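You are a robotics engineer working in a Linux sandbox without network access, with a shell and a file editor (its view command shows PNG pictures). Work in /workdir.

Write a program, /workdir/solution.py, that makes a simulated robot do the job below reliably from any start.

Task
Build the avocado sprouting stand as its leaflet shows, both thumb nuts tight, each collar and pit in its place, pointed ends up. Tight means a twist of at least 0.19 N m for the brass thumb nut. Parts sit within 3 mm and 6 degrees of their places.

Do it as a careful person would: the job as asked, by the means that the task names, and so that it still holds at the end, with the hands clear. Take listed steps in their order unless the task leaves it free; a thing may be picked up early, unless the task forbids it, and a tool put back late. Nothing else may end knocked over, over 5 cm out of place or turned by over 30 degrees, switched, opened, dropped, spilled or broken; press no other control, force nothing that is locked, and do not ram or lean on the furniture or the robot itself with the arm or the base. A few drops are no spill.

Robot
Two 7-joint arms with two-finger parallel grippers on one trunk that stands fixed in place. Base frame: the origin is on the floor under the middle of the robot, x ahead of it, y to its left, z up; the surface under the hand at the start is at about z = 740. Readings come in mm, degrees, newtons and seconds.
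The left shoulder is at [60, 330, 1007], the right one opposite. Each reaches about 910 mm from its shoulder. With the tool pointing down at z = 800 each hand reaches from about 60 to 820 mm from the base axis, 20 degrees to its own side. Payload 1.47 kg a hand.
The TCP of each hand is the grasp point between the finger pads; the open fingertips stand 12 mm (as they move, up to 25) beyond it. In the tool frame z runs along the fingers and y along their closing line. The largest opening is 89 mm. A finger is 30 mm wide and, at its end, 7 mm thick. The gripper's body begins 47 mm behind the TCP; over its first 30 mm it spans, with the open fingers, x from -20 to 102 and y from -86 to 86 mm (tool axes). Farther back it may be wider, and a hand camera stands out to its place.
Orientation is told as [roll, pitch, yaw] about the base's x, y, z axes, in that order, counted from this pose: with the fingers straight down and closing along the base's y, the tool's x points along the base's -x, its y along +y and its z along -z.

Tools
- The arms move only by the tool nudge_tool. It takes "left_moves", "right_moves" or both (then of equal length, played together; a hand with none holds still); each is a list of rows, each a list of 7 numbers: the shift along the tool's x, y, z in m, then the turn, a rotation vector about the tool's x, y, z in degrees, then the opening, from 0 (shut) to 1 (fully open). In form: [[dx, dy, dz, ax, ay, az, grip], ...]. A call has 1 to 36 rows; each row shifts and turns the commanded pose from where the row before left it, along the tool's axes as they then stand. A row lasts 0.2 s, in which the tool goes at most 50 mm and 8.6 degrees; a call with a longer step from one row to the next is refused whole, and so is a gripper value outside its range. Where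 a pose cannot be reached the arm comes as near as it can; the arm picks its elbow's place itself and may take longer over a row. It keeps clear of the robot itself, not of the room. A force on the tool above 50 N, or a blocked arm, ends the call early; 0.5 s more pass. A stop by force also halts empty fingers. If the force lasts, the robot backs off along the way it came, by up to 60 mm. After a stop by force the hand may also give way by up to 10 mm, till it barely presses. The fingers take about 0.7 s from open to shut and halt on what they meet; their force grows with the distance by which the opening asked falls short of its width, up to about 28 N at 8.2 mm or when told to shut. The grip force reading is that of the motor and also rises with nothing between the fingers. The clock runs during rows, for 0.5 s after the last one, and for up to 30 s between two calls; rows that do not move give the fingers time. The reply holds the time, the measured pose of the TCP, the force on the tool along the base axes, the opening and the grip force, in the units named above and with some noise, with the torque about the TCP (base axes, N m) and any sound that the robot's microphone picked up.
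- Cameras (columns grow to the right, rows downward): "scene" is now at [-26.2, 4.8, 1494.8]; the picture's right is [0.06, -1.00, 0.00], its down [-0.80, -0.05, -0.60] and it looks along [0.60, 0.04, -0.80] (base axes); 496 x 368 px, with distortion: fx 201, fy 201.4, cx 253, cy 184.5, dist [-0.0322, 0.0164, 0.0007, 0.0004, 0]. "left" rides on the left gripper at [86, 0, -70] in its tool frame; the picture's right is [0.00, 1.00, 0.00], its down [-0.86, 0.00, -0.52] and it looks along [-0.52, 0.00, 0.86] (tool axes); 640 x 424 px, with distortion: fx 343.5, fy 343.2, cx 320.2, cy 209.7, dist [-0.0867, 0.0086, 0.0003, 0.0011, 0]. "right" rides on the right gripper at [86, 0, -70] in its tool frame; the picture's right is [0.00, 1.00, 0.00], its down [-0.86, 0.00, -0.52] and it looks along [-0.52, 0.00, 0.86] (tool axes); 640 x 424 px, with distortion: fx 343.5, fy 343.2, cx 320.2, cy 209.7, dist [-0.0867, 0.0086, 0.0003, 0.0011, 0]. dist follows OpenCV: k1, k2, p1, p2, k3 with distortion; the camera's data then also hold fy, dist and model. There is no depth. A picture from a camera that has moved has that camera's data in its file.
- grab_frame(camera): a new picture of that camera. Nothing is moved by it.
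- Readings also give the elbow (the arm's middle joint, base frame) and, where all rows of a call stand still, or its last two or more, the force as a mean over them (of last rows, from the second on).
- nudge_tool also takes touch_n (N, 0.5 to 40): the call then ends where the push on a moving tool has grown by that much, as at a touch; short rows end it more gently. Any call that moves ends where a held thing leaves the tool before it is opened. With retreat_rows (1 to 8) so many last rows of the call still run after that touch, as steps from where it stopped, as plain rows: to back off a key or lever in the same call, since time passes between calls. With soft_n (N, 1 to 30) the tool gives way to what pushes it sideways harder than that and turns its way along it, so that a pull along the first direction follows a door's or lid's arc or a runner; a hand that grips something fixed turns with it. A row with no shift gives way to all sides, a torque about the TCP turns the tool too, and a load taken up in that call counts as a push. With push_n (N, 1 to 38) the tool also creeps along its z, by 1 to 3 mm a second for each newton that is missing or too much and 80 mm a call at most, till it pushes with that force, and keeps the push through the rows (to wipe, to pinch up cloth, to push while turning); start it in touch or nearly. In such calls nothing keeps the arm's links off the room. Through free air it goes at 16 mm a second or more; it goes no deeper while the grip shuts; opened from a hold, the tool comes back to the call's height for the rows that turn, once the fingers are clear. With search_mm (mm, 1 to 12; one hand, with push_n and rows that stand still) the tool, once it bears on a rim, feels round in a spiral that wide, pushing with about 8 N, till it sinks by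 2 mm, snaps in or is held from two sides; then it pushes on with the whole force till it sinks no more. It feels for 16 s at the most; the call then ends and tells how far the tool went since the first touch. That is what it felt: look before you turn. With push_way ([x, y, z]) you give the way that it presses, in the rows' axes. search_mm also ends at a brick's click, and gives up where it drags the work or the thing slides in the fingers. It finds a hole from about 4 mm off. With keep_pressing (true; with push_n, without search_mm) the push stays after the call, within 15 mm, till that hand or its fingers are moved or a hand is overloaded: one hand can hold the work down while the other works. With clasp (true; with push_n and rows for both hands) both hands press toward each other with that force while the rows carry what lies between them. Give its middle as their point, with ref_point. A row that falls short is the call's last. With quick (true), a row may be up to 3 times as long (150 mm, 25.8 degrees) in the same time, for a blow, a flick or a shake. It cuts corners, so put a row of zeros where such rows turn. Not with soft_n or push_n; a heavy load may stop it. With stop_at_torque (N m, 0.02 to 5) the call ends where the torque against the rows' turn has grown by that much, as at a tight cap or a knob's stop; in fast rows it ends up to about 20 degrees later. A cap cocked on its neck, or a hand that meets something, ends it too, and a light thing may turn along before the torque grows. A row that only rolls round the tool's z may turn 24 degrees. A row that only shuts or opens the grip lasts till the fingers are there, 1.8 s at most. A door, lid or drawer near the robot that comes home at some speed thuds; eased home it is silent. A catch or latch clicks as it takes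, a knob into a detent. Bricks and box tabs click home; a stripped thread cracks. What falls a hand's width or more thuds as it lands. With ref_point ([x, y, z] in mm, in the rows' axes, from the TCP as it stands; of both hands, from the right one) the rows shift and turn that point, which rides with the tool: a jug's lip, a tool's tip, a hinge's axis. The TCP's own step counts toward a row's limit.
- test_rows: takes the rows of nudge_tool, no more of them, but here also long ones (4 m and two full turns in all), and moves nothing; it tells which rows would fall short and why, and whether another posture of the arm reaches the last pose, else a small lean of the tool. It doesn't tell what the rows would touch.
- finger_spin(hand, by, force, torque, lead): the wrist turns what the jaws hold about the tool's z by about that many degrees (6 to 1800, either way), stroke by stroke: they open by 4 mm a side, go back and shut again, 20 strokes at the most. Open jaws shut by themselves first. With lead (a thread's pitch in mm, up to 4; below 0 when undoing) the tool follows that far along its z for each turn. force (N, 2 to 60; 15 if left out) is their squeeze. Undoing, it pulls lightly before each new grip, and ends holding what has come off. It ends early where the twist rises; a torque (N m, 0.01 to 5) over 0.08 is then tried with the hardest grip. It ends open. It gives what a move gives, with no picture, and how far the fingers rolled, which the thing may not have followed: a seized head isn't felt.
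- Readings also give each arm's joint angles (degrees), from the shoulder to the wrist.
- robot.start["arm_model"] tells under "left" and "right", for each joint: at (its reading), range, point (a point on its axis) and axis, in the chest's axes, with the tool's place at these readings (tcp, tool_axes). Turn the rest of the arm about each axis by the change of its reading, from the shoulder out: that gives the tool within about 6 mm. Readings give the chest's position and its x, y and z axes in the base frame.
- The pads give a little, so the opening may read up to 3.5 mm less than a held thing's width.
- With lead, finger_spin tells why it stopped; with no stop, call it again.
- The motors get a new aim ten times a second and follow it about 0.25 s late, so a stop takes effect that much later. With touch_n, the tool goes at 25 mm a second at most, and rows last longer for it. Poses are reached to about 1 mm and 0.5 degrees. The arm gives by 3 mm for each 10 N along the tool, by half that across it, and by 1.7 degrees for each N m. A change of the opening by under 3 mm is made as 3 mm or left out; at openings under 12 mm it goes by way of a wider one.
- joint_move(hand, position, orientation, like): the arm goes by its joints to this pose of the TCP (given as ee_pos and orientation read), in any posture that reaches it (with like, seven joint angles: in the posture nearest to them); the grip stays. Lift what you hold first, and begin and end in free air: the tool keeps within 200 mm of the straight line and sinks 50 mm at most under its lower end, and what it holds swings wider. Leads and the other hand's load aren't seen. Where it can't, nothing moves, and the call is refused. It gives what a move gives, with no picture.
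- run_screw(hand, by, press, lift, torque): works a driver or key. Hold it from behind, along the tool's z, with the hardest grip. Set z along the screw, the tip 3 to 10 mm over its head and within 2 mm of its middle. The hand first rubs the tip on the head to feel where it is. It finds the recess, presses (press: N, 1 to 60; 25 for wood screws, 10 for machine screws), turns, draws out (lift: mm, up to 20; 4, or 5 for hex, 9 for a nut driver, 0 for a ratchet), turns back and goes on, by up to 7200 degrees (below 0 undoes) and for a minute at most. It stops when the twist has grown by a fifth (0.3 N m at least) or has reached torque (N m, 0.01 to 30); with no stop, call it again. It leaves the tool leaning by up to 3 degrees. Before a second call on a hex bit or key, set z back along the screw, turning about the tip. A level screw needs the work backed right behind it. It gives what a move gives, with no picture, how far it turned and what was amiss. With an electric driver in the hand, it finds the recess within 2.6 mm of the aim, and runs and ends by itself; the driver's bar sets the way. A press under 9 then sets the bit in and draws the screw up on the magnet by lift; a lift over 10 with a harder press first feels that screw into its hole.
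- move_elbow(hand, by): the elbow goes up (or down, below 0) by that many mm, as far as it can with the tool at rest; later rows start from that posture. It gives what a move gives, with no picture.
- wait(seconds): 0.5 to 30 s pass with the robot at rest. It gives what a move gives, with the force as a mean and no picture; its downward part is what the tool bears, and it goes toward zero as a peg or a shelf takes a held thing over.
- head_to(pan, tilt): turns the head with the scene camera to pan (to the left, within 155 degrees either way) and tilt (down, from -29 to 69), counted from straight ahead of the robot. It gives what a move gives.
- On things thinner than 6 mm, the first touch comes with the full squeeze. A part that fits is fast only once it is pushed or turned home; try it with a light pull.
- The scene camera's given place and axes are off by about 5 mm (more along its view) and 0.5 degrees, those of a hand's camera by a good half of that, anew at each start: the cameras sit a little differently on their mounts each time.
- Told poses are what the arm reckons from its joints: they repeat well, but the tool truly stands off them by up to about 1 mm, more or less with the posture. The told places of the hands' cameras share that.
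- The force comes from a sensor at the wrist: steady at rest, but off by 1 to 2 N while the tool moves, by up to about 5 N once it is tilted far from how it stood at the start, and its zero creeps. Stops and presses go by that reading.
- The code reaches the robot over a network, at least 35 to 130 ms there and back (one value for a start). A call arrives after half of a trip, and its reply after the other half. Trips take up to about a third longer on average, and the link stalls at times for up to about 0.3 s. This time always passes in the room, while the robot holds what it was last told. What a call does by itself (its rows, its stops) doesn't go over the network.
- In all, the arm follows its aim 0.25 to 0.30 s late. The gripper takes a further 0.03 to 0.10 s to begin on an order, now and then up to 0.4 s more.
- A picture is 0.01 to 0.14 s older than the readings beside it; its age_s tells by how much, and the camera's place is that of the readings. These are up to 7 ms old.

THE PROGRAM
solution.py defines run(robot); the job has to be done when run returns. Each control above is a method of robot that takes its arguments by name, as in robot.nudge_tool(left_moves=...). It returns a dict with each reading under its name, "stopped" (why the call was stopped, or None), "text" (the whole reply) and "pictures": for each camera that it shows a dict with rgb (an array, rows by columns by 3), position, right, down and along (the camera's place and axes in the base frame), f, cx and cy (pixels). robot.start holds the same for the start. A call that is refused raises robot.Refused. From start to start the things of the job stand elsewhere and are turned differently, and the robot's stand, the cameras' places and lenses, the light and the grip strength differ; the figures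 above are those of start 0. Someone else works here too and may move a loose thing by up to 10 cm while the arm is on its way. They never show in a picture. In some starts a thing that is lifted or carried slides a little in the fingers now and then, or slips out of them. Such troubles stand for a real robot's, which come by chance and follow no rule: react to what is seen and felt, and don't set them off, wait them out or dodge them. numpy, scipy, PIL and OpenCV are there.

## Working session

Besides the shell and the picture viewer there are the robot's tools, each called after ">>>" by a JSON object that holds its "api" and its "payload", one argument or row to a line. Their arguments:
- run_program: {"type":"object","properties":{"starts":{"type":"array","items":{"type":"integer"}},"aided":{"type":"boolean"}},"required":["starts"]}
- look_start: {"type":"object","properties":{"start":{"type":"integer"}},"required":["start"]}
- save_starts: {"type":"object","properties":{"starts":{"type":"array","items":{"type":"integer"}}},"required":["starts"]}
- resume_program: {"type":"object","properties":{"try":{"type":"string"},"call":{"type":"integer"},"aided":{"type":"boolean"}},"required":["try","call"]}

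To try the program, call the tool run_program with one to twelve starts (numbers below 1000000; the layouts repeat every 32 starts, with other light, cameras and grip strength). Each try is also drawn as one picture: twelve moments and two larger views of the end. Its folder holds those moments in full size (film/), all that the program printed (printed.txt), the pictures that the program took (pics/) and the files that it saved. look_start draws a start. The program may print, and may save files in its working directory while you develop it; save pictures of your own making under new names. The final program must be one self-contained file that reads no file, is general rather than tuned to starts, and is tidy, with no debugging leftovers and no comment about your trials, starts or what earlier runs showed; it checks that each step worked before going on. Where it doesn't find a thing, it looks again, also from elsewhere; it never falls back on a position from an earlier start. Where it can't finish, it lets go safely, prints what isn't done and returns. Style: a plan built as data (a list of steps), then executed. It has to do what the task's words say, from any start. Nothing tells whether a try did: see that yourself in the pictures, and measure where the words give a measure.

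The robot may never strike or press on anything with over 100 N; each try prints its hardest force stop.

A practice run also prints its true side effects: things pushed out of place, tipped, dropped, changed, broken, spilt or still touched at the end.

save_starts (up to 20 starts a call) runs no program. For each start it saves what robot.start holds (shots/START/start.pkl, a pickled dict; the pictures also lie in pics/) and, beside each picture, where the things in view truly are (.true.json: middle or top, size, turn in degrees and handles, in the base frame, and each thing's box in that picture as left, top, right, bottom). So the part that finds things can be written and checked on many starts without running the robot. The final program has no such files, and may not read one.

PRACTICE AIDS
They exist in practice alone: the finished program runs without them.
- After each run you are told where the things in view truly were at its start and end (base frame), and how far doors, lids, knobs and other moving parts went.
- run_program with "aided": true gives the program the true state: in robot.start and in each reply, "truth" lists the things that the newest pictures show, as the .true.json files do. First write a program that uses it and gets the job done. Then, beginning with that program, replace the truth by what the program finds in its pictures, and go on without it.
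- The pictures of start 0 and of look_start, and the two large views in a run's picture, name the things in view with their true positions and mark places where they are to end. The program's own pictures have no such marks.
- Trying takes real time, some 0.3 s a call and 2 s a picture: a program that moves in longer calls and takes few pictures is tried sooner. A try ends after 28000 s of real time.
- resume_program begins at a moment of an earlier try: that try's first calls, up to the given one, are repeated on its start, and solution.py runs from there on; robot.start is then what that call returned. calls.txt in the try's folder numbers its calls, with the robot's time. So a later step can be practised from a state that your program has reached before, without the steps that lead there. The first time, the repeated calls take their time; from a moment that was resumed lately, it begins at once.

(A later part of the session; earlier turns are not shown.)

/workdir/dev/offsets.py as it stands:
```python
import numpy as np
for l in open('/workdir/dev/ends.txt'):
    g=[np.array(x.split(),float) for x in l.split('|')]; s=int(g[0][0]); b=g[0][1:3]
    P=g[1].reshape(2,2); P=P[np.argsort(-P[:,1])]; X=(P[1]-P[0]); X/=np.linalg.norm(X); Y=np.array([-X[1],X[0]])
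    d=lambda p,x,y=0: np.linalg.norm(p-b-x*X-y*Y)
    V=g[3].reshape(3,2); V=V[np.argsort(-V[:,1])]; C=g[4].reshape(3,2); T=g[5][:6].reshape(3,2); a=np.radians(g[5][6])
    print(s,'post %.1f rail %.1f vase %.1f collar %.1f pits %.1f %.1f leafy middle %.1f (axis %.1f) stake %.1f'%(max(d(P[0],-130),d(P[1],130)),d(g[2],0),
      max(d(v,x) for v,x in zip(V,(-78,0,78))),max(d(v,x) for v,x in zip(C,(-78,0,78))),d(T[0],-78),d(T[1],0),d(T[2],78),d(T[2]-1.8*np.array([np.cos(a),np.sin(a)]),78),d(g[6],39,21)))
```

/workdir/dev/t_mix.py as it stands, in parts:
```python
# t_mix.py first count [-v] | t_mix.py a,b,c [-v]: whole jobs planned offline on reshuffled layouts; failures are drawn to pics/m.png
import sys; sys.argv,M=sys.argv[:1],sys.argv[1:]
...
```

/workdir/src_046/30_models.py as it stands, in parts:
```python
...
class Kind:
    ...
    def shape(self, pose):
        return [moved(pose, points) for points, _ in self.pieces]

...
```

>>> {"api": "run_program", "payload": {
  "starts": [516,517,518,519,520,521,522,523]
}}

```text
start 516: the program ran to its end; ended at 1461 s after 537 calls; force stops 0; side effects: none; picture: runs/048_start516/film.png
truly, at the start (base frame, mm): sprouting stand base middle [637.0, 16.0, 751.0], turned -87.0 degrees; stand post middle [459.0, 235.0, 791.0], turned -90.0 degrees; stand post middle [459.0, 179.0, 791.0], turned -90.0 degrees; vase rail middle [461.0, -226.0, 744.0], turned -68.0 degrees; glass vase middle [439.0, 89.0, 790.0], turned -37.0 degrees; white pit collar middle [631.0, -354.0, 749.0], turned -170.0 degrees; bare avocado pit middle [752.0, -255.0, 809.0], turned -82.0 degrees; glass vase middle [621.0, 214.0, 790.0], turned -24.0 degrees; teal pit collar middle [642.0, -202.0, 749.0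], turned -55.0 degrees; sprouted avocado pit middle [760.0, -315.0, 807.0], turned -82.0 degrees; glass vase middle [641.0, 369.0, 790.0], turned 147.0 degrees; yellow pit collar middle [541.0, -235.0, 749.0], turned -90.0 degrees; leafy avocado pit middle [789.0, -207.0, 755.0], turned -159.0 degrees; bamboo stake middle [765.0, -350.0, 852.0], turned -82.0 degrees; brass thumb nut middle [713.0, 293.0, 748.0], turned 55.0 degrees; brass thumb nut middle [602.0, 302.0, 748.0], turned -5.0 degrees
truly, at the end (base frame, mm): sprouting stand base middle [636.0, 15.0, 751.0], turned -88.0 degrees; stand post middle [641.0, -115.0, 793.0], turned 180.0 degrees; stand post middle [631.0, 145.0, 793.0], turned -90.0 degrees; vase rail middle [636.0, 16.0, 824.0], turned -87.0 degrees; glass vase middle [633.0, 93.0, 806.0], turned -69.0 degrees; white pit collar middle [633.0, 94.0, 857.0], turned -108.0 degrees; bare avocado pit middle [633.0, 94.0, 874.0], turned -95.0 degrees; glass vase middle [638.0, -62.0, 806.0], turned -68.0 degrees; teal pit collar middle [637.0, 16.0, 857.0], turned -37.0 degrees; sprouted avocado pit middle [637.0, 16.0, 871.0], turned -5.0 degrees; glass vase middle [636.0, 16.0, 806.0], turned 104.0 degrees; yellow pit collar middle [639.0, -63.0, 857.0], turned -57.0 degrees; leafy avocado pit middle [641.0, -63.0, 893.0], turned 44.0 degrees; bamboo stake middle [659.0, -22.0, 846.0], turned -5.0 degrees; brass thumb nut middle [641.0, -115.0, 837.0], turned -124.0 degrees; brass thumb nut middle [631.0, 145.0, 837.0], turned 82.0 degrees
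Trouble with the thumb nut at the NEW end: the fingers did not close on the part.
Trouble with the leafy pit: the part has shifted.
Trouble with the leafy pit: the part does not sit right.
The stand is built.

start 517: the program ran to its end; ended at 1113 s after 440 calls; force stops 0; side effects: none; picture: runs/048_start517/film.png
truly, at the start (base frame, mm): sprouting stand base middle [634.0, 2.0, 751.0], turned -88.0 degrees; stand post middle [542.0, 249.0, 791.0], turned -97.0 degrees; stand post middle [535.0, 193.0, 791.0], turned -97.0 degrees; vase rail middle [458.0, -188.0, 744.0], turned -72.0 degrees; glass vase middle [437.0, 69.0, 790.0], turned 56.0 degrees; white pit collar middle [825.0, -295.0, 749.0], turned 7.0 degrees; bare avocado pit middle [678.0, -283.0, 809.0], turned -94.0 degrees; glass vase middle [727.0, 152.0, 790.0], turned 99.0 degrees; teal pit collar middle [739.0, -47.0, 749.0], turned -148.0 degrees; sprouted avocado pit middle [675.0, -343.0, 807.0], turned -94.0 degrees; glass vase middle [620.0, 212.0, 790.0], turned -35.0 degrees; yellow pit collar middle [563.0, -318.0, 749.0], turned -170.0 degrees; leafy avocado pit middle [568.0, -183.0, 758.0], turned 82.0 degrees; bamboo stake middle [672.0, -379.0, 852.0], turned -94.0 degrees; brass thumb nut middle [396.0, 199.0, 748.0], turned 111.0 degrees; brass thumb nut middle [577.0, 343.0, 748.0], turned -135.0 degrees
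truly, at the end (base frame, mm): sprouting stand base middle [634.0, 2.0, 751.0], turned -87.0 degrees; stand post middle [640.0, -128.0, 793.0], turned -90.0 degrees; stand post middle [628.0, 132.0, 793.0], turned -90.0 degrees; vase rail middle [634.0, 3.0, 824.0], turned -87.0 degrees; glass vase middle [630.0, 80.0, 806.0], turned 29.0 degrees; white pit collar middle [631.0, 81.0, 857.0], turned 55.0 degrees; bare avocado pit middle [630.0, 81.0, 874.0], turned -91.0 degrees; glass vase middle [639.0, -76.0, 806.0], turned 57.0 degrees; teal pit collar middle [634.0, 3.0, 857.0], turned -84.0 degrees; sprouted avocado pit middle [634.0, 3.0, 871.0], turned 56.0 degrees; glass vase middle [635.0, 2.0, 806.0], turned -62.0 degrees; yellow pit collar middle [638.0, -76.0, 857.0], turned -167.0 degrees; leafy avocado pit middle [640.0, -76.0, 893.0], turned -11.0 degrees; bamboo stake middle [657.0, -36.0, 846.0], turned -152.0 degrees; brass thumb nut middle [628.0, 132.0, 837.0], turned 99.0 degrees; brass thumb nut middle [640.0, -128.0, 837.0], turned 150.0 degrees
Trouble with the thumb nut at the NEW end: the fingers did not close on the part.
Trouble with the sprouted pit: the part does not sit right.
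Trouble with the leafy pit: the part has shifted.
The stand is built.

start 518: the program ran to its end; ended at 1346 s after 532 calls; force stops 0; side effects: none; picture: runs/048_start518/film.png
truly, at the start (base frame, mm): sprouting stand base middle [642.0, -5.0, 751.0], turned -91.0 degrees; stand post middle [495.0, 268.0, 791.0], turned -110.0 degrees; stand post middle [476.0, 215.0, 791.0], turned -110.0 degrees; vase rail middle [398.0, 144.0, 744.0], turned -92.0 degrees; glass vase middle [624.0, 212.0, 790.0], turned 31.0 degrees; white pit collar middle [518.0, -229.0, 749.0], turned 59.0 degrees; bare avocado pit middle [739.0, -288.0, 809.0], turned -86.0 degrees; glass vase middle [691.0, 385.0, 790.0], turned -43.0 degrees; teal pit collar middle [643.0, -243.0, 749.0], turned -33.0 degrees; sprouted avocado pit middle [744.0, -348.0, 807.0], turned -86.0 degrees; glass vase middle [735.0, 104.0, 790.0], turned 158.0 degrees; yellow pit collar middle [501.0, -363.0, 749.0], turned 158.0 degrees; leafy avocado pit middle [724.0, -91.0, 757.0], turned -165.0 degrees; bamboo stake middle [747.0, -383.0, 852.0], turned -86.0 degrees; brass thumb nut middle [781.0, 253.0, 748.0], turned 91.0 degrees; brass thumb nut middle [509.0, 395.0, 748.0], turned -96.0 degrees
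truly, at the end (base frame, mm): sprouting stand base middle [642.0, -5.0, 751.0], turned -91.0 degrees; stand post middle [644.0, 125.0, 793.0], turned 176.0 degrees; stand post middle [639.0, -135.0, 793.0], turned 176.0 degrees; vase rail middle [642.0, -5.0, 824.0], turned -91.0 degrees; glass vase middle [644.0, 73.0, 806.0], turned -13.0 degrees; white pit collar middle [644.0, 72.0, 857.0], turned 69.0 degrees; bare avocado pit middle [644.0, 72.0, 874.0], turned -117.0 degrees; glass vase middle [642.0, -5.0, 806.0], turned -89.0 degrees; teal pit collar middle [643.0, -4.0, 857.0], turned -18.0 degrees; sprouted avocado pit middle [642.0, -4.0, 871.0], turned 4.0 degrees; glass vase middle [640.0, -83.0, 806.0], turned 112.0 degrees; yellow pit collar middle [641.0, -83.0, 857.0], turned -153.0 degrees; leafy avocado pit middle [640.0, -81.0, 893.0], turned 113.0 degrees; bamboo stake middle [662.0, -44.0, 846.0], turned -141.0 degrees; brass thumb nut middle [644.0, 125.0, 837.0], turned 58.0 degrees; brass thumb nut middle [639.0, -135.0, 837.0], turned -112.0 degrees
Trouble with the thumb nut at the NEW end: the part slipped out of the fingers.
Trouble with the thumb nut at the IN LEAF end: the part slipped out of the fingers.
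Trouble with the stake: the part slipped out of the fingers.
The stand is built.

start 519: the program ran to its end; ended at 1455 s after 561 calls; force stops 0; side effects: none; picture: runs/048_start519/film.png
truly, at the start (base frame, mm): sprouting stand base middle [630.0, -124.0, 751.0], turned -90.0 degrees; stand post middle [483.0, 153.0, 791.0], turned -61.0 degrees; stand post middle [511.0, 104.0, 791.0], turned -61.0 degrees; vase rail middle [439.0, -265.0, 759.0], turned -76.0 degrees; glass vase middle [721.0, -132.0, 790.0], turned -54.0 degrees; white pit collar middle [526.0, -456.0, 749.0], turned 1.0 degrees; bare avocado pit middle [715.0, -392.0, 809.0], turned -100.0 degrees; glass vase middle [632.0, 194.0, 790.0], turned -179.0 degrees; teal pit collar middle [411.0, -205.0, 749.0], turned 172.0 degrees; sprouted avocado pit middle [706.0, -451.0, 807.0], turned -100.0 degrees; glass vase middle [680.0, 72.0, 790.0], turned -4.0 degrees; yellow pit collar middle [565.0, -335.0, 749.0], turned 145.0 degrees; leafy avocado pit middle [788.0, -446.0, 755.0], turned 10.0 degrees; bamboo stake middle [700.0, -486.0, 852.0], turned -100.0 degrees; brass thumb nut middle [589.0, 307.0, 748.0], turned -73.0 degrees; brass thumb nut middle [483.0, 262.0, 748.0], turned -96.0 degrees
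truly, at the end (base frame, mm): sprouting stand base middle [628.0, -124.0, 751.0], turned -89.0 degrees; stand post middle [630.0, -254.0, 793.0], turned -92.0 degrees; stand post middle [627.0, 6.0, 793.0], turned -2.0 degrees; vase rail middle [628.0, -124.0, 824.0], turned -89.0 degrees; glass vase middle [628.0, -124.0, 806.0], turned -38.0 degrees; white pit collar middle [628.0, -46.0, 857.0], turned 46.0 degrees; bare avocado pit middle [628.0, -46.0, 874.0], turned -98.0 degrees; glass vase middle [627.0, -46.0, 806.0], turned 138.0 degrees; teal pit collar middle [629.0, -124.0, 857.0], turned -156.0 degrees; sprouted avocado pit middle [629.0, -124.0, 871.0], turned -8.0 degrees; glass vase middle [629.0, -202.0, 806.0], turned 27.0 degrees; yellow pit collar middle [629.0, -201.0, 857.0], turned -169.0 degrees; leafy avocado pit middle [631.0, -200.0, 893.0], turned 51.0 degrees; bamboo stake middle [650.0, -163.0, 846.0], turned -22.0 degrees; brass thumb nut middle [630.0, -254.0, 837.0], turned 168.0 degrees; brass thumb nut middle [627.0, 6.0, 837.0], turned -120.0 degrees
Trouble with the post at the IN LEAF end: the part does not sit right.
Trouble with the thumb nut at the IN LEAF end: the part slipped out of the fingers.
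Trouble with the stake: the part is not where it was seen.
The stand is built.

start 520: the program ran to its end; ended at 1194 s after 454 calls; force stops 0; side effects: none; picture: runs/048_start520/film.png
truly, at the start (base frame, mm): sprouting stand base middle [654.0, -18.0, 751.0], turned -95.0 degrees; stand post middle [548.0, 254.0, 791.0], turned -87.0 degrees; stand post middle [551.0, 198.0, 791.0], turned -87.0 degrees; vase rail middle [541.0, -74.0, 762.0], turned 92.0 degrees; glass vase middle [748.0, -90.0, 790.0], turned 89.0 degrees; white pit collar middle [544.0, -269.0, 749.0], turned 11.0 degrees; bare avocado pit middle [731.0, -342.0, 809.0], turned -93.0 degrees; glass vase middle [675.0, 184.0, 790.0], turned -85.0 degrees; teal pit collar middle [545.0, -381.0, 749.0], turned -29.0 degrees; sprouted avocado pit middle [728.0, -402.0, 807.0], turned -93.0 degrees; glass vase middle [415.0, 61.0, 790.0], turned -178.0 degrees; yellow pit collar middle [395.0, -80.0, 749.0], turned -97.0 degrees; leafy avocado pit middle [787.0, -478.0, 755.0], turned -33.0 degrees; bamboo stake middle [726.0, -437.0, 852.0], turned -93.0 degrees; brass thumb nut middle [689.0, 309.0, 748.0], turned -118.0 degrees; brass thumb nut middle [627.0, 262.0, 748.0], turned 179.0 degrees
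truly, at the end (base frame, mm): sprouting stand base middle [654.0, -18.0, 751.0], turned -94.0 degrees; stand post middle [644.0, -148.0, 793.0], turned -97.0 degrees; stand post middle [664.0, 111.0, 793.0], turned -97.0 degrees; vase rail middle [654.0, -18.0, 824.0], turned -94.0 degrees; glass vase middle [648.0, -96.0, 806.0], turned 135.0 degrees; white pit collar middle [660.0, 59.0, 857.0], turned 36.0 degrees; bare avocado pit middle [660.0, 59.0, 874.0], turned -114.0 degrees; glass vase middle [654.0, -19.0, 806.0], turned -124.0 degrees; teal pit collar middle [654.0, -18.0, 857.0], turned 12.0 degrees; sprouted avocado pit middle [654.0, -18.0, 871.0], turned -8.0 degrees; glass vase middle [660.0, 60.0, 806.0], turned 149.0 degrees; yellow pit collar middle [648.0, -95.0, 857.0], turned -85.0 degrees; leafy avocado pit middle [650.0, -93.0, 893.0], turned 71.0 degrees; bamboo stake middle [672.0, -59.0, 846.0], turned -146.0 degrees; brass thumb nut middle [664.0, 111.0, 837.0], turned -138.0 degrees; brass thumb nut middle [644.0, -148.0, 837.0], turned 99.0 degrees
Trouble with the rail: the part slipped out of the fingers.
The stand is built.

start 521: the program ran to its end; ended at 1200 s after 428 calls; force stops 0; side effects: none; picture: runs/048_start521/film.png
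truly, at the start (base frame, mm): sprouting stand base middle [646.0, 40.0, 751.0], turned -90.0 degrees; stand post middle [469.0, 294.0, 791.0], turned -70.0 degrees; stand post middle [488.0, 242.0, 791.0], turned -70.0 degrees; vase rail middle [424.0, -16.0, 762.0], turned 165.0 degrees; glass vase middle [378.0, 265.0, 790.0], turned 177.0 degrees; white pit collar middle [481.0, -289.0, 749.0], turned -137.0 degrees; bare avocado pit middle [747.0, -236.0, 809.0], turned -90.0 degrees; glass vase middle [672.0, 264.0, 790.0], turned 50.0 degrees; teal pit collar middle [614.0, -165.0, 749.0], turned 2.0 degrees; sprouted avocado pit middle [747.0, -296.0, 807.0], turned -90.0 degrees; glass vase middle [739.0, 33.0, 790.0], turned 140.0 degrees; yellow pit collar middle [380.0, 45.0, 749.0], turned 118.0 degrees; leafy avocado pit middle [686.0, -237.0, 758.0], turned -161.0 degrees; bamboo stake middle [747.0, -332.0, 852.0], turned -90.0 degrees; brass thumb nut middle [562.0, 271.0, 748.0], turned -29.0 degrees; brass thumb nut middle [720.0, 354.0, 748.0], turned -77.0 degrees
truly, at the end (base frame, mm): sprouting stand base middle [644.0, 43.0, 751.0], turned -92.0 degrees; stand post middle [641.0, -87.0, 793.0], turned -94.0 degrees; stand post middle [648.0, 173.0, 793.0], turned -4.0 degrees; vase rail middle [645.0, 43.0, 824.0], turned -91.0 degrees; glass vase middle [646.0, 121.0, 806.0], turned 130.0 degrees; white pit collar middle [645.0, 122.0, 857.0], turned -109.0 degrees; bare avocado pit middle [645.0, 122.0, 874.0], turned -1.0 degrees; glass vase middle [644.0, 43.0, 806.0], turned 22.0 degrees; teal pit collar middle [645.0, 43.0, 857.0], turned 29.0 degrees; sprouted avocado pit middle [645.0, 43.0, 871.0], turned 0.0 degrees;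 glass vase middle [643.0, -34.0, 806.0], turned 108.0 degrees; yellow pit collar middle [643.0, -35.0, 857.0], turned 117.0 degrees; leafy avocado pit middle [642.0, -34.0, 893.0], turned 128.0 degrees; bamboo stake middle [664.0, 3.0, 846.0], turned -31.0 degrees; brass thumb nut middle [648.0, 173.0, 837.0], turned -91.0 degrees; brass thumb nut middle [641.0, -87.0, 837.0], turned -168.0 degrees
truly, parts that move: brown carton left bottom flap turns from 90 (shut) to 0 (open) degrees: 0 at the start, 0 to 0 on the way, 0 at the end
Trouble with the bare pit: the part does not sit right.
The stand is built.

start 522: the program ran to its end; ended at 1469 s after 595 calls; force stops 0; side effects: none; picture: runs/048_start522/film.png
truly, at the start (base frame, mm): sprouting stand base middle [646.0, 40.0, 751.0], turned -90.0 degrees; stand post middle [455.0, 294.0, 791.0], turned -95.0 degrees; stand post middle [450.0, 238.0, 791.0], turned -95.0 degrees; vase rail middle [431.0, -124.0, 762.0], turned -179.0 degrees; glass vase middle [738.0, 81.0, 790.0], turned -119.0 degrees; white pit collar middle [530.0, -267.0, 749.0], turned 147.0 degrees; bare avocado pit middle [732.0, -213.0, 809.0], turned -88.0 degrees; glass vase middle [440.0, 72.0, 790.0], turned -29.0 degrees; teal pit collar middle [867.0, -312.0, 749.0], turned 82.0 degrees; sprouted avocado pit middle [734.0, -273.0, 807.0], turned -88.0 degrees; glass vase middle [627.0, 274.0, 790.0], turned 154.0 degrees; yellow pit collar middle [405.0, -114.0, 749.0], turned 41.0 degrees; leafy avocado pit middle [938.0, -174.0, 761.0], turned -53.0 degrees; bamboo stake middle [736.0, -309.0, 852.0], turned -88.0 degrees; brass thumb nut middle [704.0, 366.0, 748.0], turned -102.0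 degrees; brass thumb nut middle [349.0, 380.0, 748.0], turned -51.0 degrees
truly, at the end (base frame, mm): sprouting stand base middle [646.0, 41.0, 751.0], turned -90.0 degrees; stand post middle [646.0, -89.0, 793.0], turned -93.0 degrees; stand post middle [645.0, 171.0, 793.0], turned -2.0 degrees; vase rail middle [646.0, 42.0, 824.0], turned -90.0 degrees; glass vase middle [647.0, -37.0, 806.0], turned -164.0 degrees; white pit collar middle [646.0, 119.0, 857.0], turned 177.0 degrees; bare avocado pit middle [646.0, 119.0, 874.0], turned -148.0 degrees; glass vase middle [646.0, 119.0, 806.0], turned -59.0 degrees; teal pit collar middle [646.0, 42.0, 857.0], turned 82.0 degrees; sprouted avocado pit middle [646.0, 42.0, 871.0], turned -13.0 degrees; glass vase middle [646.0, 41.0, 806.0], turned 108.0 degrees; yellow pit collar middle [647.0, -36.0, 857.0], turned 57.0 degrees; leafy avocado pit middle [646.0, -35.0, 893.0], turned 141.0 degrees; bamboo stake middle [667.0, 3.0, 846.0], turned -99.0 degrees; brass thumb nut middle [646.0, -89.0, 837.0], turned 138.0 degrees; brass thumb nut middle [645.0, 171.0, 837.0], turned -95.0 degrees
truly, parts that move: brown carton left bottom flap turns from 90 (shut) to 0 (open) degrees: 0 at the start, 0 to 0 on the way, 0 at the end
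Trouble with the yellow collar: the fingers did not close on the part.
Trouble with the bare pit: the part does not sit right.
Trouble with the leafy pit: the board is not where it was slid to.
Trouble with the leafy pit: the part does not sit right.
Trouble with the stake: the stand is not where it was.
The stand is built.

start 523: the program ran to its end; ended at 1032 s after 385 calls; force stops 0; side effects: none; picture: runs/048_start523/film.png
truly, at the start (base frame, mm): sprouting stand base middle [646.0, 26.0, 751.0], turned -90.0 degrees; stand post middle [512.0, 240.0, 791.0], turned -87.0 degrees; stand post middle [515.0, 184.0, 791.0], turned -87.0 degrees; vase rail middle [427.0, -113.0, 755.0], turned -17.0 degrees; glass vase middle [419.0, 82.0, 790.0], turned -110.0 degrees; white pit collar middle [562.0, -333.0, 749.0], turned 173.0 degrees; bare avocado pit middle [726.0, -289.0, 809.0], turned -93.0 degrees; glass vase middle [598.0, 230.0, 790.0], turned -32.0 degrees; teal pit collar middle [643.0, -253.0, 749.0], turned -91.0 degrees; sprouted avocado pit middle [722.0, -349.0, 807.0], turned -93.0 degrees; glass vase middle [738.0, 29.0, 790.0], turned 39.0 degrees; yellow pit collar middle [548.0, -252.0, 749.0], turned -97.0 degrees; leafy avocado pit middle [440.0, -227.0, 755.0], turned -123.0 degrees; bamboo stake middle [720.0, -384.0, 852.0], turned -93.0 degrees; brass thumb nut middle [641.0, 398.0, 748.0], turned 87.0 degrees; brass thumb nut middle [534.0, 310.0, 748.0], turned 70.0 degrees
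truly, at the end (base frame, mm): sprouting stand base middle [645.0, 26.0, 751.0], turned -90.0 degrees; stand post middle [645.0, -104.0, 793.0], turned -93.0 degrees; stand post middle [646.0, 156.0, 793.0], turned -2.0 degrees; vase rail middle [645.0, 25.0, 824.0], turned -90.0 degrees; glass vase middle [646.0, 103.0, 806.0], turned -140.0 degrees; white pit collar middle [646.0, 104.0, 857.0], turned -127.0 degrees; bare avocado pit middle [645.0, 104.0, 874.0], turned -94.0 degrees; glass vase middle [646.0, 26.0, 806.0], turned -62.0 degrees; teal pit collar middle [646.0, 26.0, 857.0], turned -62.0 degrees; sprouted avocado pit middle [646.0, 26.0, 871.0], turned -4.0 degrees; glass vase middle [645.0, -52.0, 806.0], turned 9.0 degrees; yellow pit collar middle [646.0, -53.0, 857.0], turned -68.0 degrees; leafy avocado pit middle [646.0, -50.0, 893.0], turned 82.0 degrees; bamboo stake middle [666.0, -13.0, 846.0], turned -140.0 degrees; brass thumb nut middle [646.0, 156.0, 837.0], turned 57.0 degrees; brass thumb nut middle [645.0, -104.0, 837.0], turned -18.0 degrees
Trouble with the leafy pit: the part does not sit right.
The stand is built.
```

```bash
cd /workdir; cat >> dev/ends.txt <<'E'
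516 636 15 -88 | 641 -115 631 145 | 636 16 | 633 93 638 -62 636 16 | 633 94 637 16 639 -63 | 633 94 637 16 641 -63 44 | 659 -22
517 634 2 -87 | 640 -128 628 132 | 634 3 | 630 80 639 -76 635 2 | 631 81 634 3 638 -76 | 630 81 634 3 640 -76 -11 | 657 -36
518 642 -5 -91 | 644 125 639 -135 | 642 -5 | 644 73 642 -5 640 -83 | 644 72 643 -4 641 -83 | 644 72 642 -4 640 -81 113 | 662 -44
519 628 -124 -89 | 630 -254 627 6 | 628 -124 | 628 -124 627 -46 629 -202 | 628 -46 629 -124 629 -201 | 628 -46 629 -124 631 -200 51 | 650 -163
520 654 -18 -94 | 644 -148 664 111 | 654 -18 | 648 -96 654 -19 660 60 | 660 59 654 -18 648 -95 | 660 59 654 -18 650 -93 71 | 672 -59
521 644 43 -92 | 641 -87 648 173 | 645 43 | 646 121 644 43 643 -34 | 645 122 645 43 643 -35 | 645 122 645 43 642 -34 128 | 664 3
522 646 41 -90 | 646 -89 645 171 | 646 42 | 647 -37 646 119 646 41 | 646 119 646 42 647 -36 | 646 119 646 42 646 -35 141 | 667 3
523 645 26 -90 | 645 -104 646 156 | 645 25 | 646 103 646 26 645 -52 | 646 104 646 26 646 -53 | 645 104 646 26 646 -50 82 | 666 -13
E
python dev/offsets.py | tail -8; python - <<'P'
import cv2,glob,numpy as np
rows=[]
for r in sorted(glob.glob('runs/048_start*')):
    F=sorted(glob.glob(r+'/film/*.png')); b=[]
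    for f in (F[1],F[-1]):
        im=cv2.imread(f); h,w=im.shape[:2]; im=cv2.resize(im[int(.16*h):int(.66*h),int(.3*w):int(.85*w)],(400,228),interpolation=cv2.INTER_CUBIC)
        cv2.putText(im,r[-3:]+' '+f.split('_')[-1][:-4],(2,12),0,.45,(0,0,200),1); b.append(im)
    rows.append(np.hstack(b))
cv2.imwrite('pics/m.png',np.vstack([np.hstack(rows[i:i+2]) for i in range(0,8,2)]))
P
```

```text
516 post 0.1 rail 1.0 vase 1.4 collar 1.4 pits 1.1 1.4 leafy middle 2.0 (axis 1.5) stake 1.3
517 post 0.1 rail 1.0 vase 1.4 collar 1.2 pits 1.2 1.0 leafy middle 2.4 (axis 0.7) stake 0.2
518 post 0.5 rail 0.0 vase 0.5 collar 1.4 pits 1.1 1.0 leafy middle 2.0 (axis 0.4) stake 0.5
519 post 0.5 rail 0.0 vase 0.1 collar 1.0 pits 0.9 1.0 leafy middle 2.9 (axis 1.1) stake 0.6
520 post 0.6 rail 0.0 vase 1.0 collar 0.8 pits 0.8 0.0 leafy middle 3.4 (axis 1.8) stake 0.5
521 post 0.5 rail 1.0 vase 1.5 collar 1.5 pits 1.5 1.0 leafy middle 1.0 (axis 1.3) stake 0.5
522 post 0.5 rail 1.0 vase 0.7 collar 1.2 pits 0.3 1.0 leafy middle 2.0 (axis 1.4) stake 0.9
523 post 0.5 rail 1.0 vase 1.2 collar 1.6 pits 0.3 1.0 leafy middle 2.4 (axis 1.1) stake 0.2
```

View /workdir/pics/m.png

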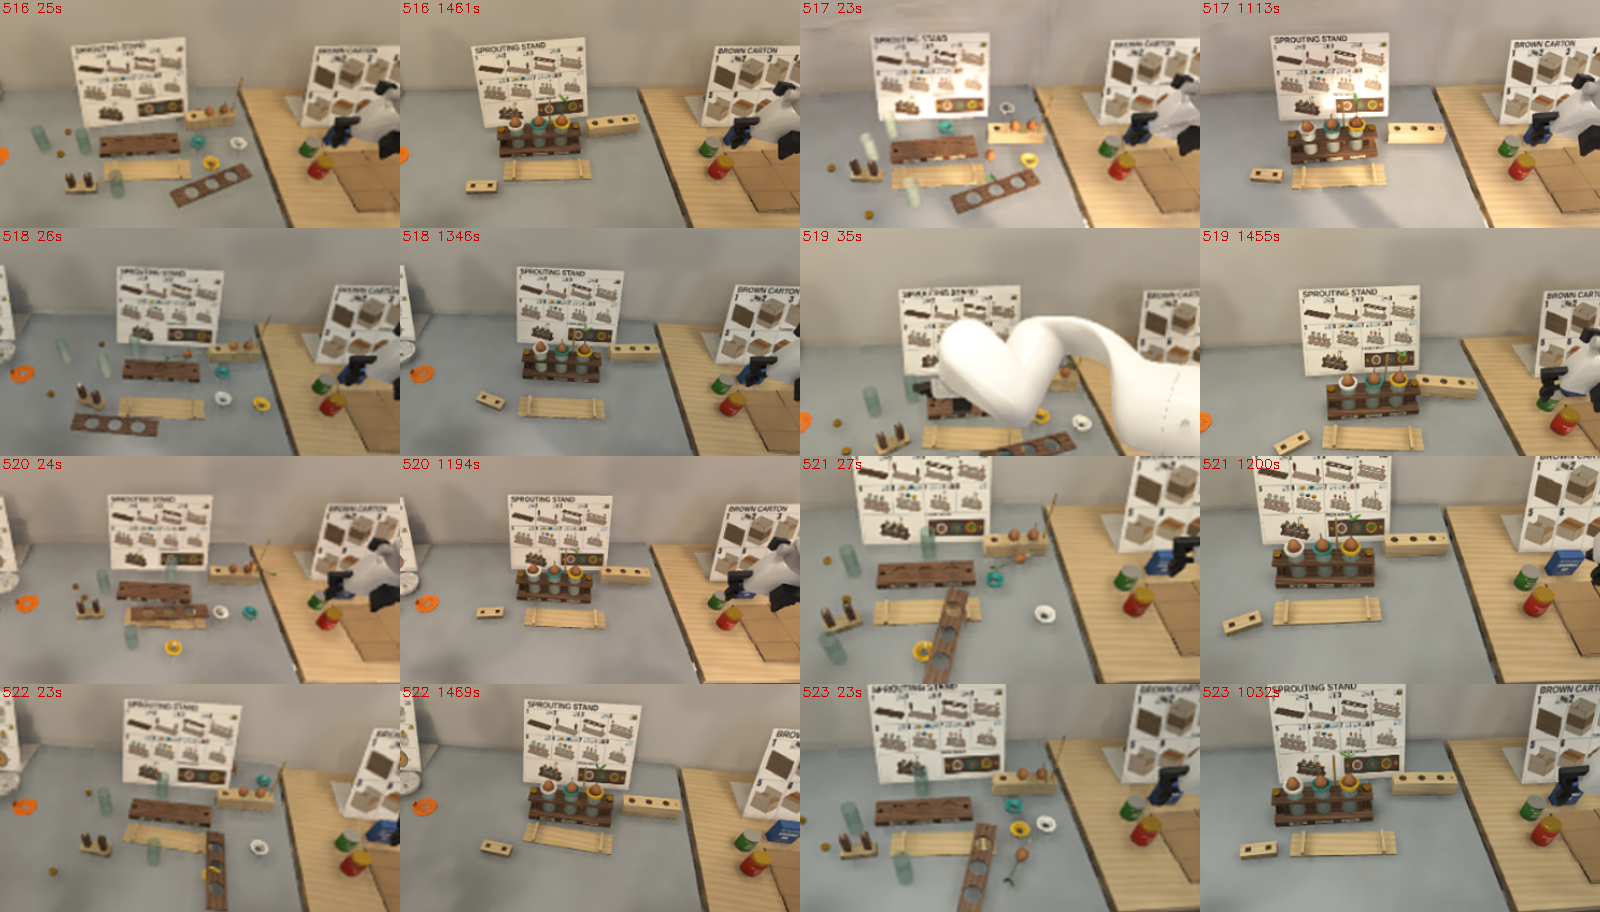

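>>> {"api": "run_program", "payload": {
  "starts": [524,525,526,527,528,529,530,531]
}}

```text
start 524: the program ran to its end; ended at 1212 s after 446 calls; force stops 0; side effects: none; picture: runs/049_start524/film.png
truly, at the start (base frame, mm): sprouting stand base middle [682.0, 60.0, 751.0], turned -79.0 degrees; stand post middle [501.0, 264.0, 791.0], turned -103.0 degrees; stand post middle [489.0, 210.0, 791.0], turned -103.0 degrees; vase rail middle [437.0, 7.0, 759.0], turned 155.0 degrees; glass vase middle [408.0, 190.0, 790.0], turned -101.0 degrees; white pit collar middle [657.0, -335.0, 749.0], turned -6.0 degrees; bare avocado pit middle [736.0, -300.0, 809.0], turned -88.0 degrees; glass vase middle [638.0, 379.0, 790.0], turned -149.0 degrees; teal pit collar middle [437.0, -267.0, 749.0], turned 41.0 degrees; sprouted avocado pit middle [738.0, -360.0, 807.0], turned -88.0 degrees; glass vase middle [734.0, 259.0, 790.0], turned -25.0 degrees; yellow pit collar middle [408.0, 64.0, 749.0], turned -58.0 degrees; leafy avocado pit middle [609.0, -202.0, 755.0], turned 1.0 degrees; bamboo stake middle [740.0, -395.0, 852.0], turned -88.0 degrees; brass thumb nut middle [380.0, 270.0, 748.0], turned 30.0 degrees; brass thumb nut middle [461.0, 333.0, 748.0], turned 92.0 degrees
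truly, at the end (base frame, mm): sprouting stand base middle [681.0, 59.0, 751.0], turned -79.0 degrees; stand post middle [657.0, 187.0, 793.0], turned -172.0 degrees; stand post middle [705.0, -68.0, 793.0], turned -82.0 degrees; vase rail middle [681.0, 60.0, 824.0], turned -79.0 degrees; glass vase middle [667.0, 136.0, 806.0], turned -135.0 degrees; white pit collar middle [667.0, 136.0, 857.0], turned 35.0 degrees; bare avocado pit middle [667.0, 136.0, 874.0], turned -92.0 degrees; glass vase middle [682.0, 59.0, 806.0], turned 178.0 degrees; teal pit collar middle [682.0, 58.0, 857.0], turned 67.0 degrees; sprouted avocado pit middle [682.0, 58.0, 871.0], turned -2.0 degrees; glass vase middle [696.0, -17.0, 806.0], turned -74.0 degrees; yellow pit collar middle [696.0, -17.0, 857.0], turned -46.0 degrees; leafy avocado pit middle [697.0, -16.0, 893.0], turned 76.0 degrees; bamboo stake middle [709.0, 25.0, 846.0], turned -122.0 degrees; brass thumb nut middle [705.0, -68.0, 837.0], turned 10.0 degrees; brass thumb nut middle [657.0, 187.0, 837.0], turned 56.0 degrees
Trouble with the thumb nut at the IN LEAF end: the part is not where it was seen.
Trouble with the bare pit: the right hand did not get to its pose (out of reach).
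Trouble with the stake: the stand is not where it was.
The stand is built.

start 525: the program ran to its end; ended at 1487 s after 554 calls; force stops 0; side effects: none; picture: runs/049_start525/film.png
truly, at the start (base frame, mm): sprouting stand base middle [659.0, 6.0, 751.0], turned -83.0 degrees; stand post middle [495.0, 239.0, 791.0], turned -82.0 degrees; stand post middle [503.0, 183.0, 791.0], turned -82.0 degrees; vase rail middle [392.0, 118.0, 744.0], turned -91.0 degrees; glass vase middle [746.0, 318.0, 790.0], turned 169.0 degrees; white pit collar middle [621.0, -242.0, 749.0], turned -108.0 degrees; bare avocado pit middle [733.0, -265.0, 809.0], turned -91.0 degrees; glass vase middle [681.0, 210.0, 790.0], turned 2.0 degrees; teal pit collar middle [813.0, -309.0, 749.0], turned 9.0 degrees; sprouted avocado pit middle [732.0, -325.0, 807.0], turned -91.0 degrees; glass vase middle [673.0, 387.0, 790.0], turned -159.0 degrees; yellow pit collar middle [525.0, -229.0, 749.0], turned -158.0 degrees; leafy avocado pit middle [740.0, -57.0, 755.0], turned 173.0 degrees; bamboo stake middle [731.0, -360.0, 852.0], turned -91.0 degrees; brass thumb nut middle [654.0, 264.0, 748.0], turned -100.0 degrees; brass thumb nut middle [555.0, 271.0, 748.0], turned 86.0 degrees
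truly, at the end (base frame, mm): sprouting stand base middle [616.0, 6.0, 751.0], turned -85.0 degrees; stand post middle [628.0, -124.0, 793.0], turned -88.0 degrees; stand post middle [605.0, 135.0, 793.0], turned 3.0 degrees; vase rail middle [616.0, 6.0, 824.0], turned -85.0 degrees; glass vase middle [623.0, -71.0, 806.0], turned 114.0 degrees; white pit collar middle [610.0, 84.0, 857.0], turned -73.0 degrees; bare avocado pit middle [609.0, 84.0, 874.0], turned -86.0 degrees; glass vase middle [617.0, 7.0, 806.0], turned -8.0 degrees; teal pit collar middle [617.0, 7.0, 857.0], turned 119.0 degrees; sprouted avocado pit middle [617.0, 7.0, 871.0], turned 153.0 degrees; glass vase middle [609.0, 84.0, 806.0], turned 146.0 degrees; yellow pit collar middle [624.0, -72.0, 857.0], turned -122.0 degrees; leafy avocado pit middle [624.0, -70.0, 893.0], turned 87.0 degrees; bamboo stake middle [641.0, -31.0, 846.0], turned -26.0 degrees; brass thumb nut middle [628.0, -124.0, 837.0], turned 52.0 degrees; brass thumb nut middle [605.0, 135.0, 837.0], turned 47.0 degrees
Trouble with the thumb nut at the IN LEAF end: the nut does not get tight.
Trouble with the sprouted pit: the part does not sit right.
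Trouble with the sprouted pit: the part does not sit right.
Trouble with the leafy pit: the part has shifted.
Trouble with the leafy pit: the part has shifted.
Trouble with the leafy pit: the part has shifted.
The stand is built.

start 526: the program ran to its end; ended at 1253 s after 476 calls; force stops 0; side effects: none; picture: runs/049_start526/film.png
truly, at the start (base frame, mm): sprouting stand base middle [634.0, -69.0, 751.0], turned -86.0 degrees; stand post middle [534.0, 189.0, 791.0], turned -77.0 degrees; stand post middle [547.0, 135.0, 791.0], turned -77.0 degrees; vase rail middle [440.0, -116.0, 755.0], turned -87.0 degrees; glass vase middle [733.0, -185.0, 790.0], turned 174.0 degrees; white pit collar middle [661.0, -420.0, 749.0], turned -103.0 degrees; bare avocado pit middle [745.0, -338.0, 809.0], turned -86.0 degrees; glass vase middle [375.0, 147.0, 790.0], turned -105.0 degrees; teal pit collar middle [424.0, -361.0, 749.0], turned 156.0 degrees; sprouted avocado pit middle [749.0, -398.0, 807.0], turned -86.0 degrees; glass vase middle [657.0, 328.0, 790.0], turned 60.0 degrees; yellow pit collar middle [569.0, -349.0, 749.0], turned 105.0 degrees; leafy avocado pit middle [696.0, -290.0, 757.0], turned -7.0 degrees; bamboo stake middle [751.0, -433.0, 852.0], turned -86.0 degrees; brass thumb nut middle [764.0, -89.0, 748.0], turned 52.0 degrees; brass thumb nut middle [687.0, 128.0, 748.0], turned -7.0 degrees
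truly, at the end (base frame, mm): sprouting stand base middle [633.0, -69.0, 751.0], turned -87.0 degrees; stand post middle [641.0, -199.0, 793.0], turned -89.0 degrees; stand post middle [626.0, 60.0, 793.0], turned 1.0 degrees; vase rail middle [633.0, -69.0, 824.0], turned -86.0 degrees; glass vase middle [633.0, -68.0, 806.0], turned -167.0 degrees; white pit collar middle [629.0, 9.0, 857.0], turned -98.0 degrees; bare avocado pit middle [628.0, 9.0, 874.0], turned -98.0 degrees; glass vase middle [628.0, 9.0, 806.0], turned -132.0 degrees; teal pit collar middle [633.0, -69.0, 857.0], turned -156.0 degrees; sprouted avocado pit middle [633.0, -69.0, 871.0], turned -8.0 degrees; glass vase middle [638.0, -146.0, 806.0], turned 3.0 degrees; yellow pit collar middle [638.0, -147.0, 857.0], turned 153.0 degrees; leafy avocado pit middle [637.0, -145.0, 893.0], turned 95.0 degrees; bamboo stake middle [656.0, -107.0, 846.0], turned -144.0 degrees; brass thumb nut middle [641.0, -199.0, 837.0], turned 55.0 degrees; brass thumb nut middle [626.0, 60.0, 837.0], turned -48.0 degrees
Trouble with the rail: the part slipped out of the fingers.
Trouble with the leafy pit: the part does not sit right.
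The stand is built.

start 527: the program ran to its end; ended at 1262 s after 474 calls; force stops 0; side effects: none; picture: runs/049_start527/film.png
truly, at the start (base frame, mm): sprouting stand base middle [672.0, -27.0, 751.0], turned -96.0 degrees; stand post middle [577.0, 284.0, 791.0], turned -94.0 degrees; stand post middle [573.0, 228.0, 791.0], turned -94.0 degrees; vase rail middle [473.0, -25.0, 754.0], turned 68.0 degrees; glass vase middle [760.0, 299.0, 790.0], turned -161.0 degrees; white pit collar middle [631.0, -355.0, 749.0], turned 129.0 degrees; bare avocado pit middle [741.0, -285.0, 809.0], turned -90.0 degrees; glass vase middle [449.0, 222.0, 790.0], turned -104.0 degrees; teal pit collar middle [644.0, -258.0, 749.0], turned -84.0 degrees; sprouted avocado pit middle [741.0, -345.0, 807.0], turned -90.0 degrees; glass vase middle [692.0, 218.0, 790.0], turned -46.0 degrees; yellow pit collar middle [547.0, -236.0, 749.0], turned -81.0 degrees; leafy avocado pit middle [796.0, -282.0, 758.0], turned 175.0 degrees; bamboo stake middle [741.0, -380.0, 852.0], turned -90.0 degrees; brass thumb nut middle [497.0, 308.0, 748.0], turned -31.0 degrees; brass thumb nut middle [616.0, 342.0, 748.0], turned 100.0 degrees
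truly, at the end (base frame, mm): sprouting stand base middle [672.0, -27.0, 751.0], turned -96.0 degrees; stand post middle [659.0, -156.0, 793.0], turned -98.0 degrees; stand post middle [685.0, 102.0, 793.0], turned -8.0 degrees; vase rail middle [673.0, -26.0, 824.0], turned -96.0 degrees; glass vase middle [665.0, -104.0, 806.0], turned 148.0 degrees; white pit collar middle [680.0, 50.0, 857.0], turned 153.0 degrees; bare avocado pit middle [680.0, 51.0, 874.0], turned -96.0 degrees; glass vase middle [681.0, 50.0, 806.0], turned -155.0 degrees; teal pit collar middle [673.0, -26.0, 857.0], turned -30.0 degrees; sprouted avocado pit middle [673.0, -26.0, 871.0], turned 99.0 degrees; glass vase middle [673.0, -26.0, 806.0], turned -83.0 degrees; yellow pit collar middle [665.0, -104.0, 857.0], turned -57.0 degrees; leafy avocado pit middle [667.0, -103.0, 893.0], turned 36.0 degrees; bamboo stake middle [689.0, -68.0, 846.0], turned -130.0 degrees; brass thumb nut middle [685.0, 102.0, 837.0], turned -68.0 degrees; brass thumb nut middle [659.0, -156.0, 837.0], turned -16.0 degrees
Trouble with the stake: the stand is not where it was.
The stand is built.

start 528: the program ran to its end; ended at 1133 s after 418 calls; force stops 0; side effects: none; picture: runs/049_start528/film.png
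truly, at the start (base frame, mm): sprouting stand base middle [646.0, -110.0, 751.0], turned -90.0 degrees; stand post middle [412.0, 40.0, 791.0], turned -77.0 degrees; stand post middle [425.0, -15.0, 791.0], turned -77.0 degrees; vase rail middle [558.0, -135.0, 759.0], turned 89.0 degrees; glass vase middle [737.0, -26.0, 790.0], turned 47.0 degrees; white pit collar middle [522.0, -411.0, 749.0], turned 15.0 degrees; bare avocado pit middle [717.0, -385.0, 809.0], turned -86.0 degrees; glass vase middle [625.0, 86.0, 790.0], turned 86.0 degrees; teal pit collar middle [615.0, -367.0, 749.0], turned 16.0 degrees; sprouted avocado pit middle [721.0, -445.0, 807.0], turned -86.0 degrees; glass vase middle [706.0, 110.0, 790.0], turned -169.0 degrees; yellow pit collar middle [345.0, -210.0, 749.0], turned -169.0 degrees; leafy avocado pit middle [817.0, -417.0, 755.0], turned -154.0 degrees; brass thumb nut middle [338.0, 173.0, 748.0], turned 102.0 degrees; brass thumb nut middle [638.0, 175.0, 748.0], turned -150.0 degrees; post holder middle [418.0, 12.0, 750.0], turned -77.0 degrees
truly, at the end (base frame, mm): sprouting stand base middle [665.0, -109.0, 751.0], turned -91.0 degrees; stand post middle [663.0, -239.0, 793.0], turned -93.0 degrees; stand post middle [666.0, 21.0, 793.0], turned -93.0 degrees; vase rail middle [665.0, -109.0, 824.0], turned -90.0 degrees; glass vase middle [665.0, -110.0, 806.0], turned 61.0 degrees; white pit collar middle [665.0, -31.0, 857.0], turned 75.0 degrees; bare avocado pit middle [665.0, -31.0, 874.0], turned -101.0 degrees; glass vase middle [666.0, -31.0, 806.0], turned 71.0 degrees; teal pit collar middle [665.0, -110.0, 857.0], turned 46.0 degrees; sprouted avocado pit middle [665.0, -110.0, 871.0], turned 95.0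 degrees; glass vase middle [664.0, -187.0, 806.0], turned -140.0 degrees; yellow pit collar middle [664.0, -188.0, 857.0], turned -153.0 degrees; leafy avocado pit middle [663.0, -185.0, 893.0], turned 118.0 degrees; bamboo stake middle [685.0, -148.0, 846.0], turned -12.0 degrees; brass thumb nut middle [666.0, 21.0, 837.0], turned 90.0 degrees; brass thumb nut middle [663.0, -239.0, 837.0], turned 76.0 degrees
Trouble with the sprouted pit: the part does not sit right.
Trouble with the leafy pit: the part does not sit right.
The stand is built.

start 529: the program ran to its end; ended at 1173 s after 466 calls; force stops 0; side effects: none; picture: runs/049_start529/film.png
truly, at the start (base frame, mm): sprouting stand base middle [625.0, -55.0, 751.0], turned -90.0 degrees; stand post middle [513.0, 199.0, 791.0], turned -108.0 degrees; stand post middle [496.0, 146.0, 791.0], turned -108.0 degrees; vase rail middle [409.0, -132.0, 748.0], turned 60.0 degrees; glass vase middle [421.0, 176.0, 790.0], turned 148.0 degrees; white pit collar middle [621.0, -414.0, 749.0], turned -91.0 degrees; bare avocado pit middle [739.0, -352.0, 809.0], turned -93.0 degrees; glass vase middle [729.0, 304.0, 790.0], turned -22.0 degrees; teal pit collar middle [628.0, -288.0, 749.0], turned 62.0 degrees; sprouted avocado pit middle [735.0, -412.0, 807.0], turned -93.0 degrees; glass vase middle [716.0, 60.0, 790.0], turned -10.0 degrees; yellow pit collar middle [466.0, -361.0, 749.0], turned -126.0 degrees; leafy avocado pit middle [720.0, -79.0, 755.0], turned -174.0 degrees; bamboo stake middle [733.0, -447.0, 852.0], turned -93.0 degrees; brass thumb nut middle [603.0, 285.0, 748.0], turned 65.0 degrees; brass thumb nut middle [683.0, 137.0, 748.0], turned 174.0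 degrees
truly, at the end (base frame, mm): sprouting stand base middle [624.0, -57.0, 751.0], turned -91.0 degrees; stand post middle [625.0, 73.0, 793.0], turned 177.0 degrees; stand post middle [622.0, -187.0, 793.0], turned -93.0 degrees; vase rail middle [624.0, -57.0, 824.0], turned -90.0 degrees; glass vase middle [625.0, 21.0, 806.0], turned 117.0 degrees; white pit collar middle [625.0, 22.0, 857.0], turned -3.0 degrees; bare avocado pit middle [625.0, 22.0, 874.0], turned -94.0 degrees; glass vase middle [623.0, -56.0, 806.0], turned -67.0 degrees; teal pit collar middle [624.0, -56.0, 857.0], turned 77.0 degrees; sprouted avocado pit middle [624.0, -56.0, 871.0], turned -63.0 degrees; glass vase middle [623.0, -134.0, 806.0], turned -55.0 degrees; yellow pit collar middle [623.0, -134.0, 857.0], turned -81.0 degrees; leafy avocado pit middle [622.0, -133.0, 893.0], turned 71.0 degrees; bamboo stake middle [644.0, -96.0, 846.0], turned -19.0 degrees; brass thumb nut middle [625.0, 73.0, 837.0], turned 34.0 degrees; brass thumb nut middle [622.0, -187.0, 837.0], turned 24.0 degrees
Trouble with the sprouted pit: the part does not sit right.
Trouble with the sprouted pit: the part does not sit right.
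The stand is built.

start 530: the program ran to its end; ended at 1582 s after 675 calls; force stops 0; side effects: none; picture: runs/049_start530/film.png
truly, at the start (base frame, mm): sprouting stand base middle [653.0, -33.0, 751.0], turned 86.0 degrees; stand post middle [574.0, 257.0, 791.0], turned -86.0 degrees; stand post middle [578.0, 202.0, 791.0], turned -86.0 degrees; vase rail middle [513.0, -292.0, 762.0], turned 97.0 degrees; glass vase middle [679.0, 214.0, 790.0], turned -45.0 degrees; white pit collar middle [527.0, -387.0, 749.0], turned 175.0 degrees; bare avocado pit middle [728.0, -337.0, 809.0], turned -88.0 degrees; glass vase middle [751.0, -26.0, 790.0], turned 111.0 degrees; teal pit collar middle [496.0, -293.0, 749.0], turned 127.0 degrees; sprouted avocado pit middle [731.0, -397.0, 807.0], turned -88.0 degrees; glass vase middle [384.0, 48.0, 790.0], turned -72.0 degrees; yellow pit collar middle [814.0, -396.0, 749.0], turned 39.0 degrees; leafy avocado pit middle [640.0, -326.0, 755.0], turned -174.0 degrees; bamboo stake middle [732.0, -432.0, 852.0], turned -88.0 degrees; brass thumb nut middle [451.0, 100.0, 748.0], turned -31.0 degrees; brass thumb nut middle [453.0, -18.0, 748.0], turned 119.0 degrees
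truly, at the end (base frame, mm): sprouting stand base middle [650.0, -31.0, 751.0], turned 86.0 degrees; stand post middle [640.0, -161.0, 793.0], turned 173.0 degrees; vase rail middle [650.0, -31.0, 824.0], turned 86.0 degrees; glass vase middle [650.0, -31.0, 806.0], turned -80.0 degrees; white pit collar middle [645.0, -108.0, 857.0], turned -144.0 degrees; bare avocado pit middle [645.0, -109.0, 874.0], turned -122.0 degrees; glass vase middle [655.0, 47.0, 806.0], turned 167.0 degrees; teal pit collar middle [650.0, -31.0, 857.0], turned 155.0 degrees; sprouted avocado pit middle [650.0, -31.0, 871.0], turned -2.0 degrees; glass vase middle [645.0, -108.0, 806.0], turned -61.0 degrees; yellow pit collar middle [656.0, 46.0, 857.0], turned 121.0 degrees; leafy avocado pit middle [658.0, 48.0, 893.0], turned 53.0 degrees; bamboo stake middle [632.0, 9.0, 846.0], turned -18.0 degrees; brass thumb nut middle [660.0, 99.0, 837.0], turned -64.0 degrees; brass thumb nut middle [640.0, -161.0, 837.0], turned 118.0 degrees; salsa jar middle [495.0, -650.0, 778.0], turned -90.0 degrees
Trouble with the vase at IN LEAF: the part slipped out of the fingers.
Trouble with the vase at IN LEAF: the part does not go into its place.
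Trouble with the white collar: no hand can get at the part.
Trouble with the teal collar: the fingers did not close on the part.
Trouble with the leafy pit: the part slipped out of the fingers.
The stand is built.

start 531: the program ran to its end; ended at 1215 s after 487 calls; force stops 0; side effects: none; picture: runs/049_start531/film.png
truly, at the start (base frame, mm): sprouting stand base middle [637.0, -4.0, 751.0], turned -89.0 degrees; stand post middle [568.0, 285.0, 791.0], turned -83.0 degrees; stand post middle [575.0, 229.0, 791.0], turned -83.0 degrees; vase rail middle [452.0, -181.0, 744.0], turned -76.0 degrees; glass vase middle [438.0, 227.0, 790.0], turned -79.0 degrees; white pit collar middle [740.0, -69.0, 749.0], turned -152.0 degrees; bare avocado pit middle [732.0, -299.0, 809.0], turned -89.0 degrees; glass vase middle [380.0, 18.0, 790.0], turned 123.0 degrees; teal pit collar middle [827.0, -387.0, 749.0], turned 151.0 degrees; sprouted avocado pit middle [733.0, -359.0, 807.0], turned -89.0 degrees; glass vase middle [655.0, 196.0, 790.0], turned -148.0 degrees; yellow pit collar middle [637.0, -257.0, 749.0], turned -122.0 degrees; leafy avocado pit middle [838.0, -272.0, 755.0], turned -36.0 degrees; bamboo stake middle [734.0, -395.0, 852.0], turned -89.0 degrees; brass thumb nut middle [642.0, 397.0, 748.0], turned 104.0 degrees; brass thumb nut middle [548.0, 438.0, 748.0], turned 97.0 degrees
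truly, at the end (base frame, mm): sprouting stand base middle [636.0, -3.0, 751.0], turned -90.0 degrees; stand post middle [636.0, -133.0, 793.0], turned -93.0 degrees; stand post middle [636.0, 127.0, 793.0], turned -92.0 degrees; vase rail middle [636.0, -3.0, 824.0], turned -90.0 degrees; glass vase middle [636.0, 75.0, 806.0], turned -125.0 degrees; white pit collar middle [636.0, 75.0, 857.0], turned -152.0 degrees; bare avocado pit middle [636.0, 75.0, 874.0], turned -103.0 degrees; glass vase middle [637.0, -3.0, 806.0], turned 123.0 degrees; teal pit collar middle [637.0, -3.0, 857.0], turned -102.0 degrees; sprouted avocado pit middle [637.0, -3.0, 871.0], turned -13.0 degrees; glass vase middle [635.0, -81.0, 806.0], turned 168.0 degrees; yellow pit collar middle [636.0, -81.0, 857.0], turned -92.0 degrees; leafy avocado pit middle [636.0, -79.0, 893.0], turned 82.0 degrees; bamboo stake middle [657.0, -42.0, 846.0], turned -16.0 degrees; brass thumb nut middle [636.0, -133.0, 837.0], turned 12.0 degrees; brass thumb nut middle [636.0, 127.0, 837.0], turned 53.0 degrees
Trouble with the rail: the part slipped out of the fingers.
The stand is built.
```

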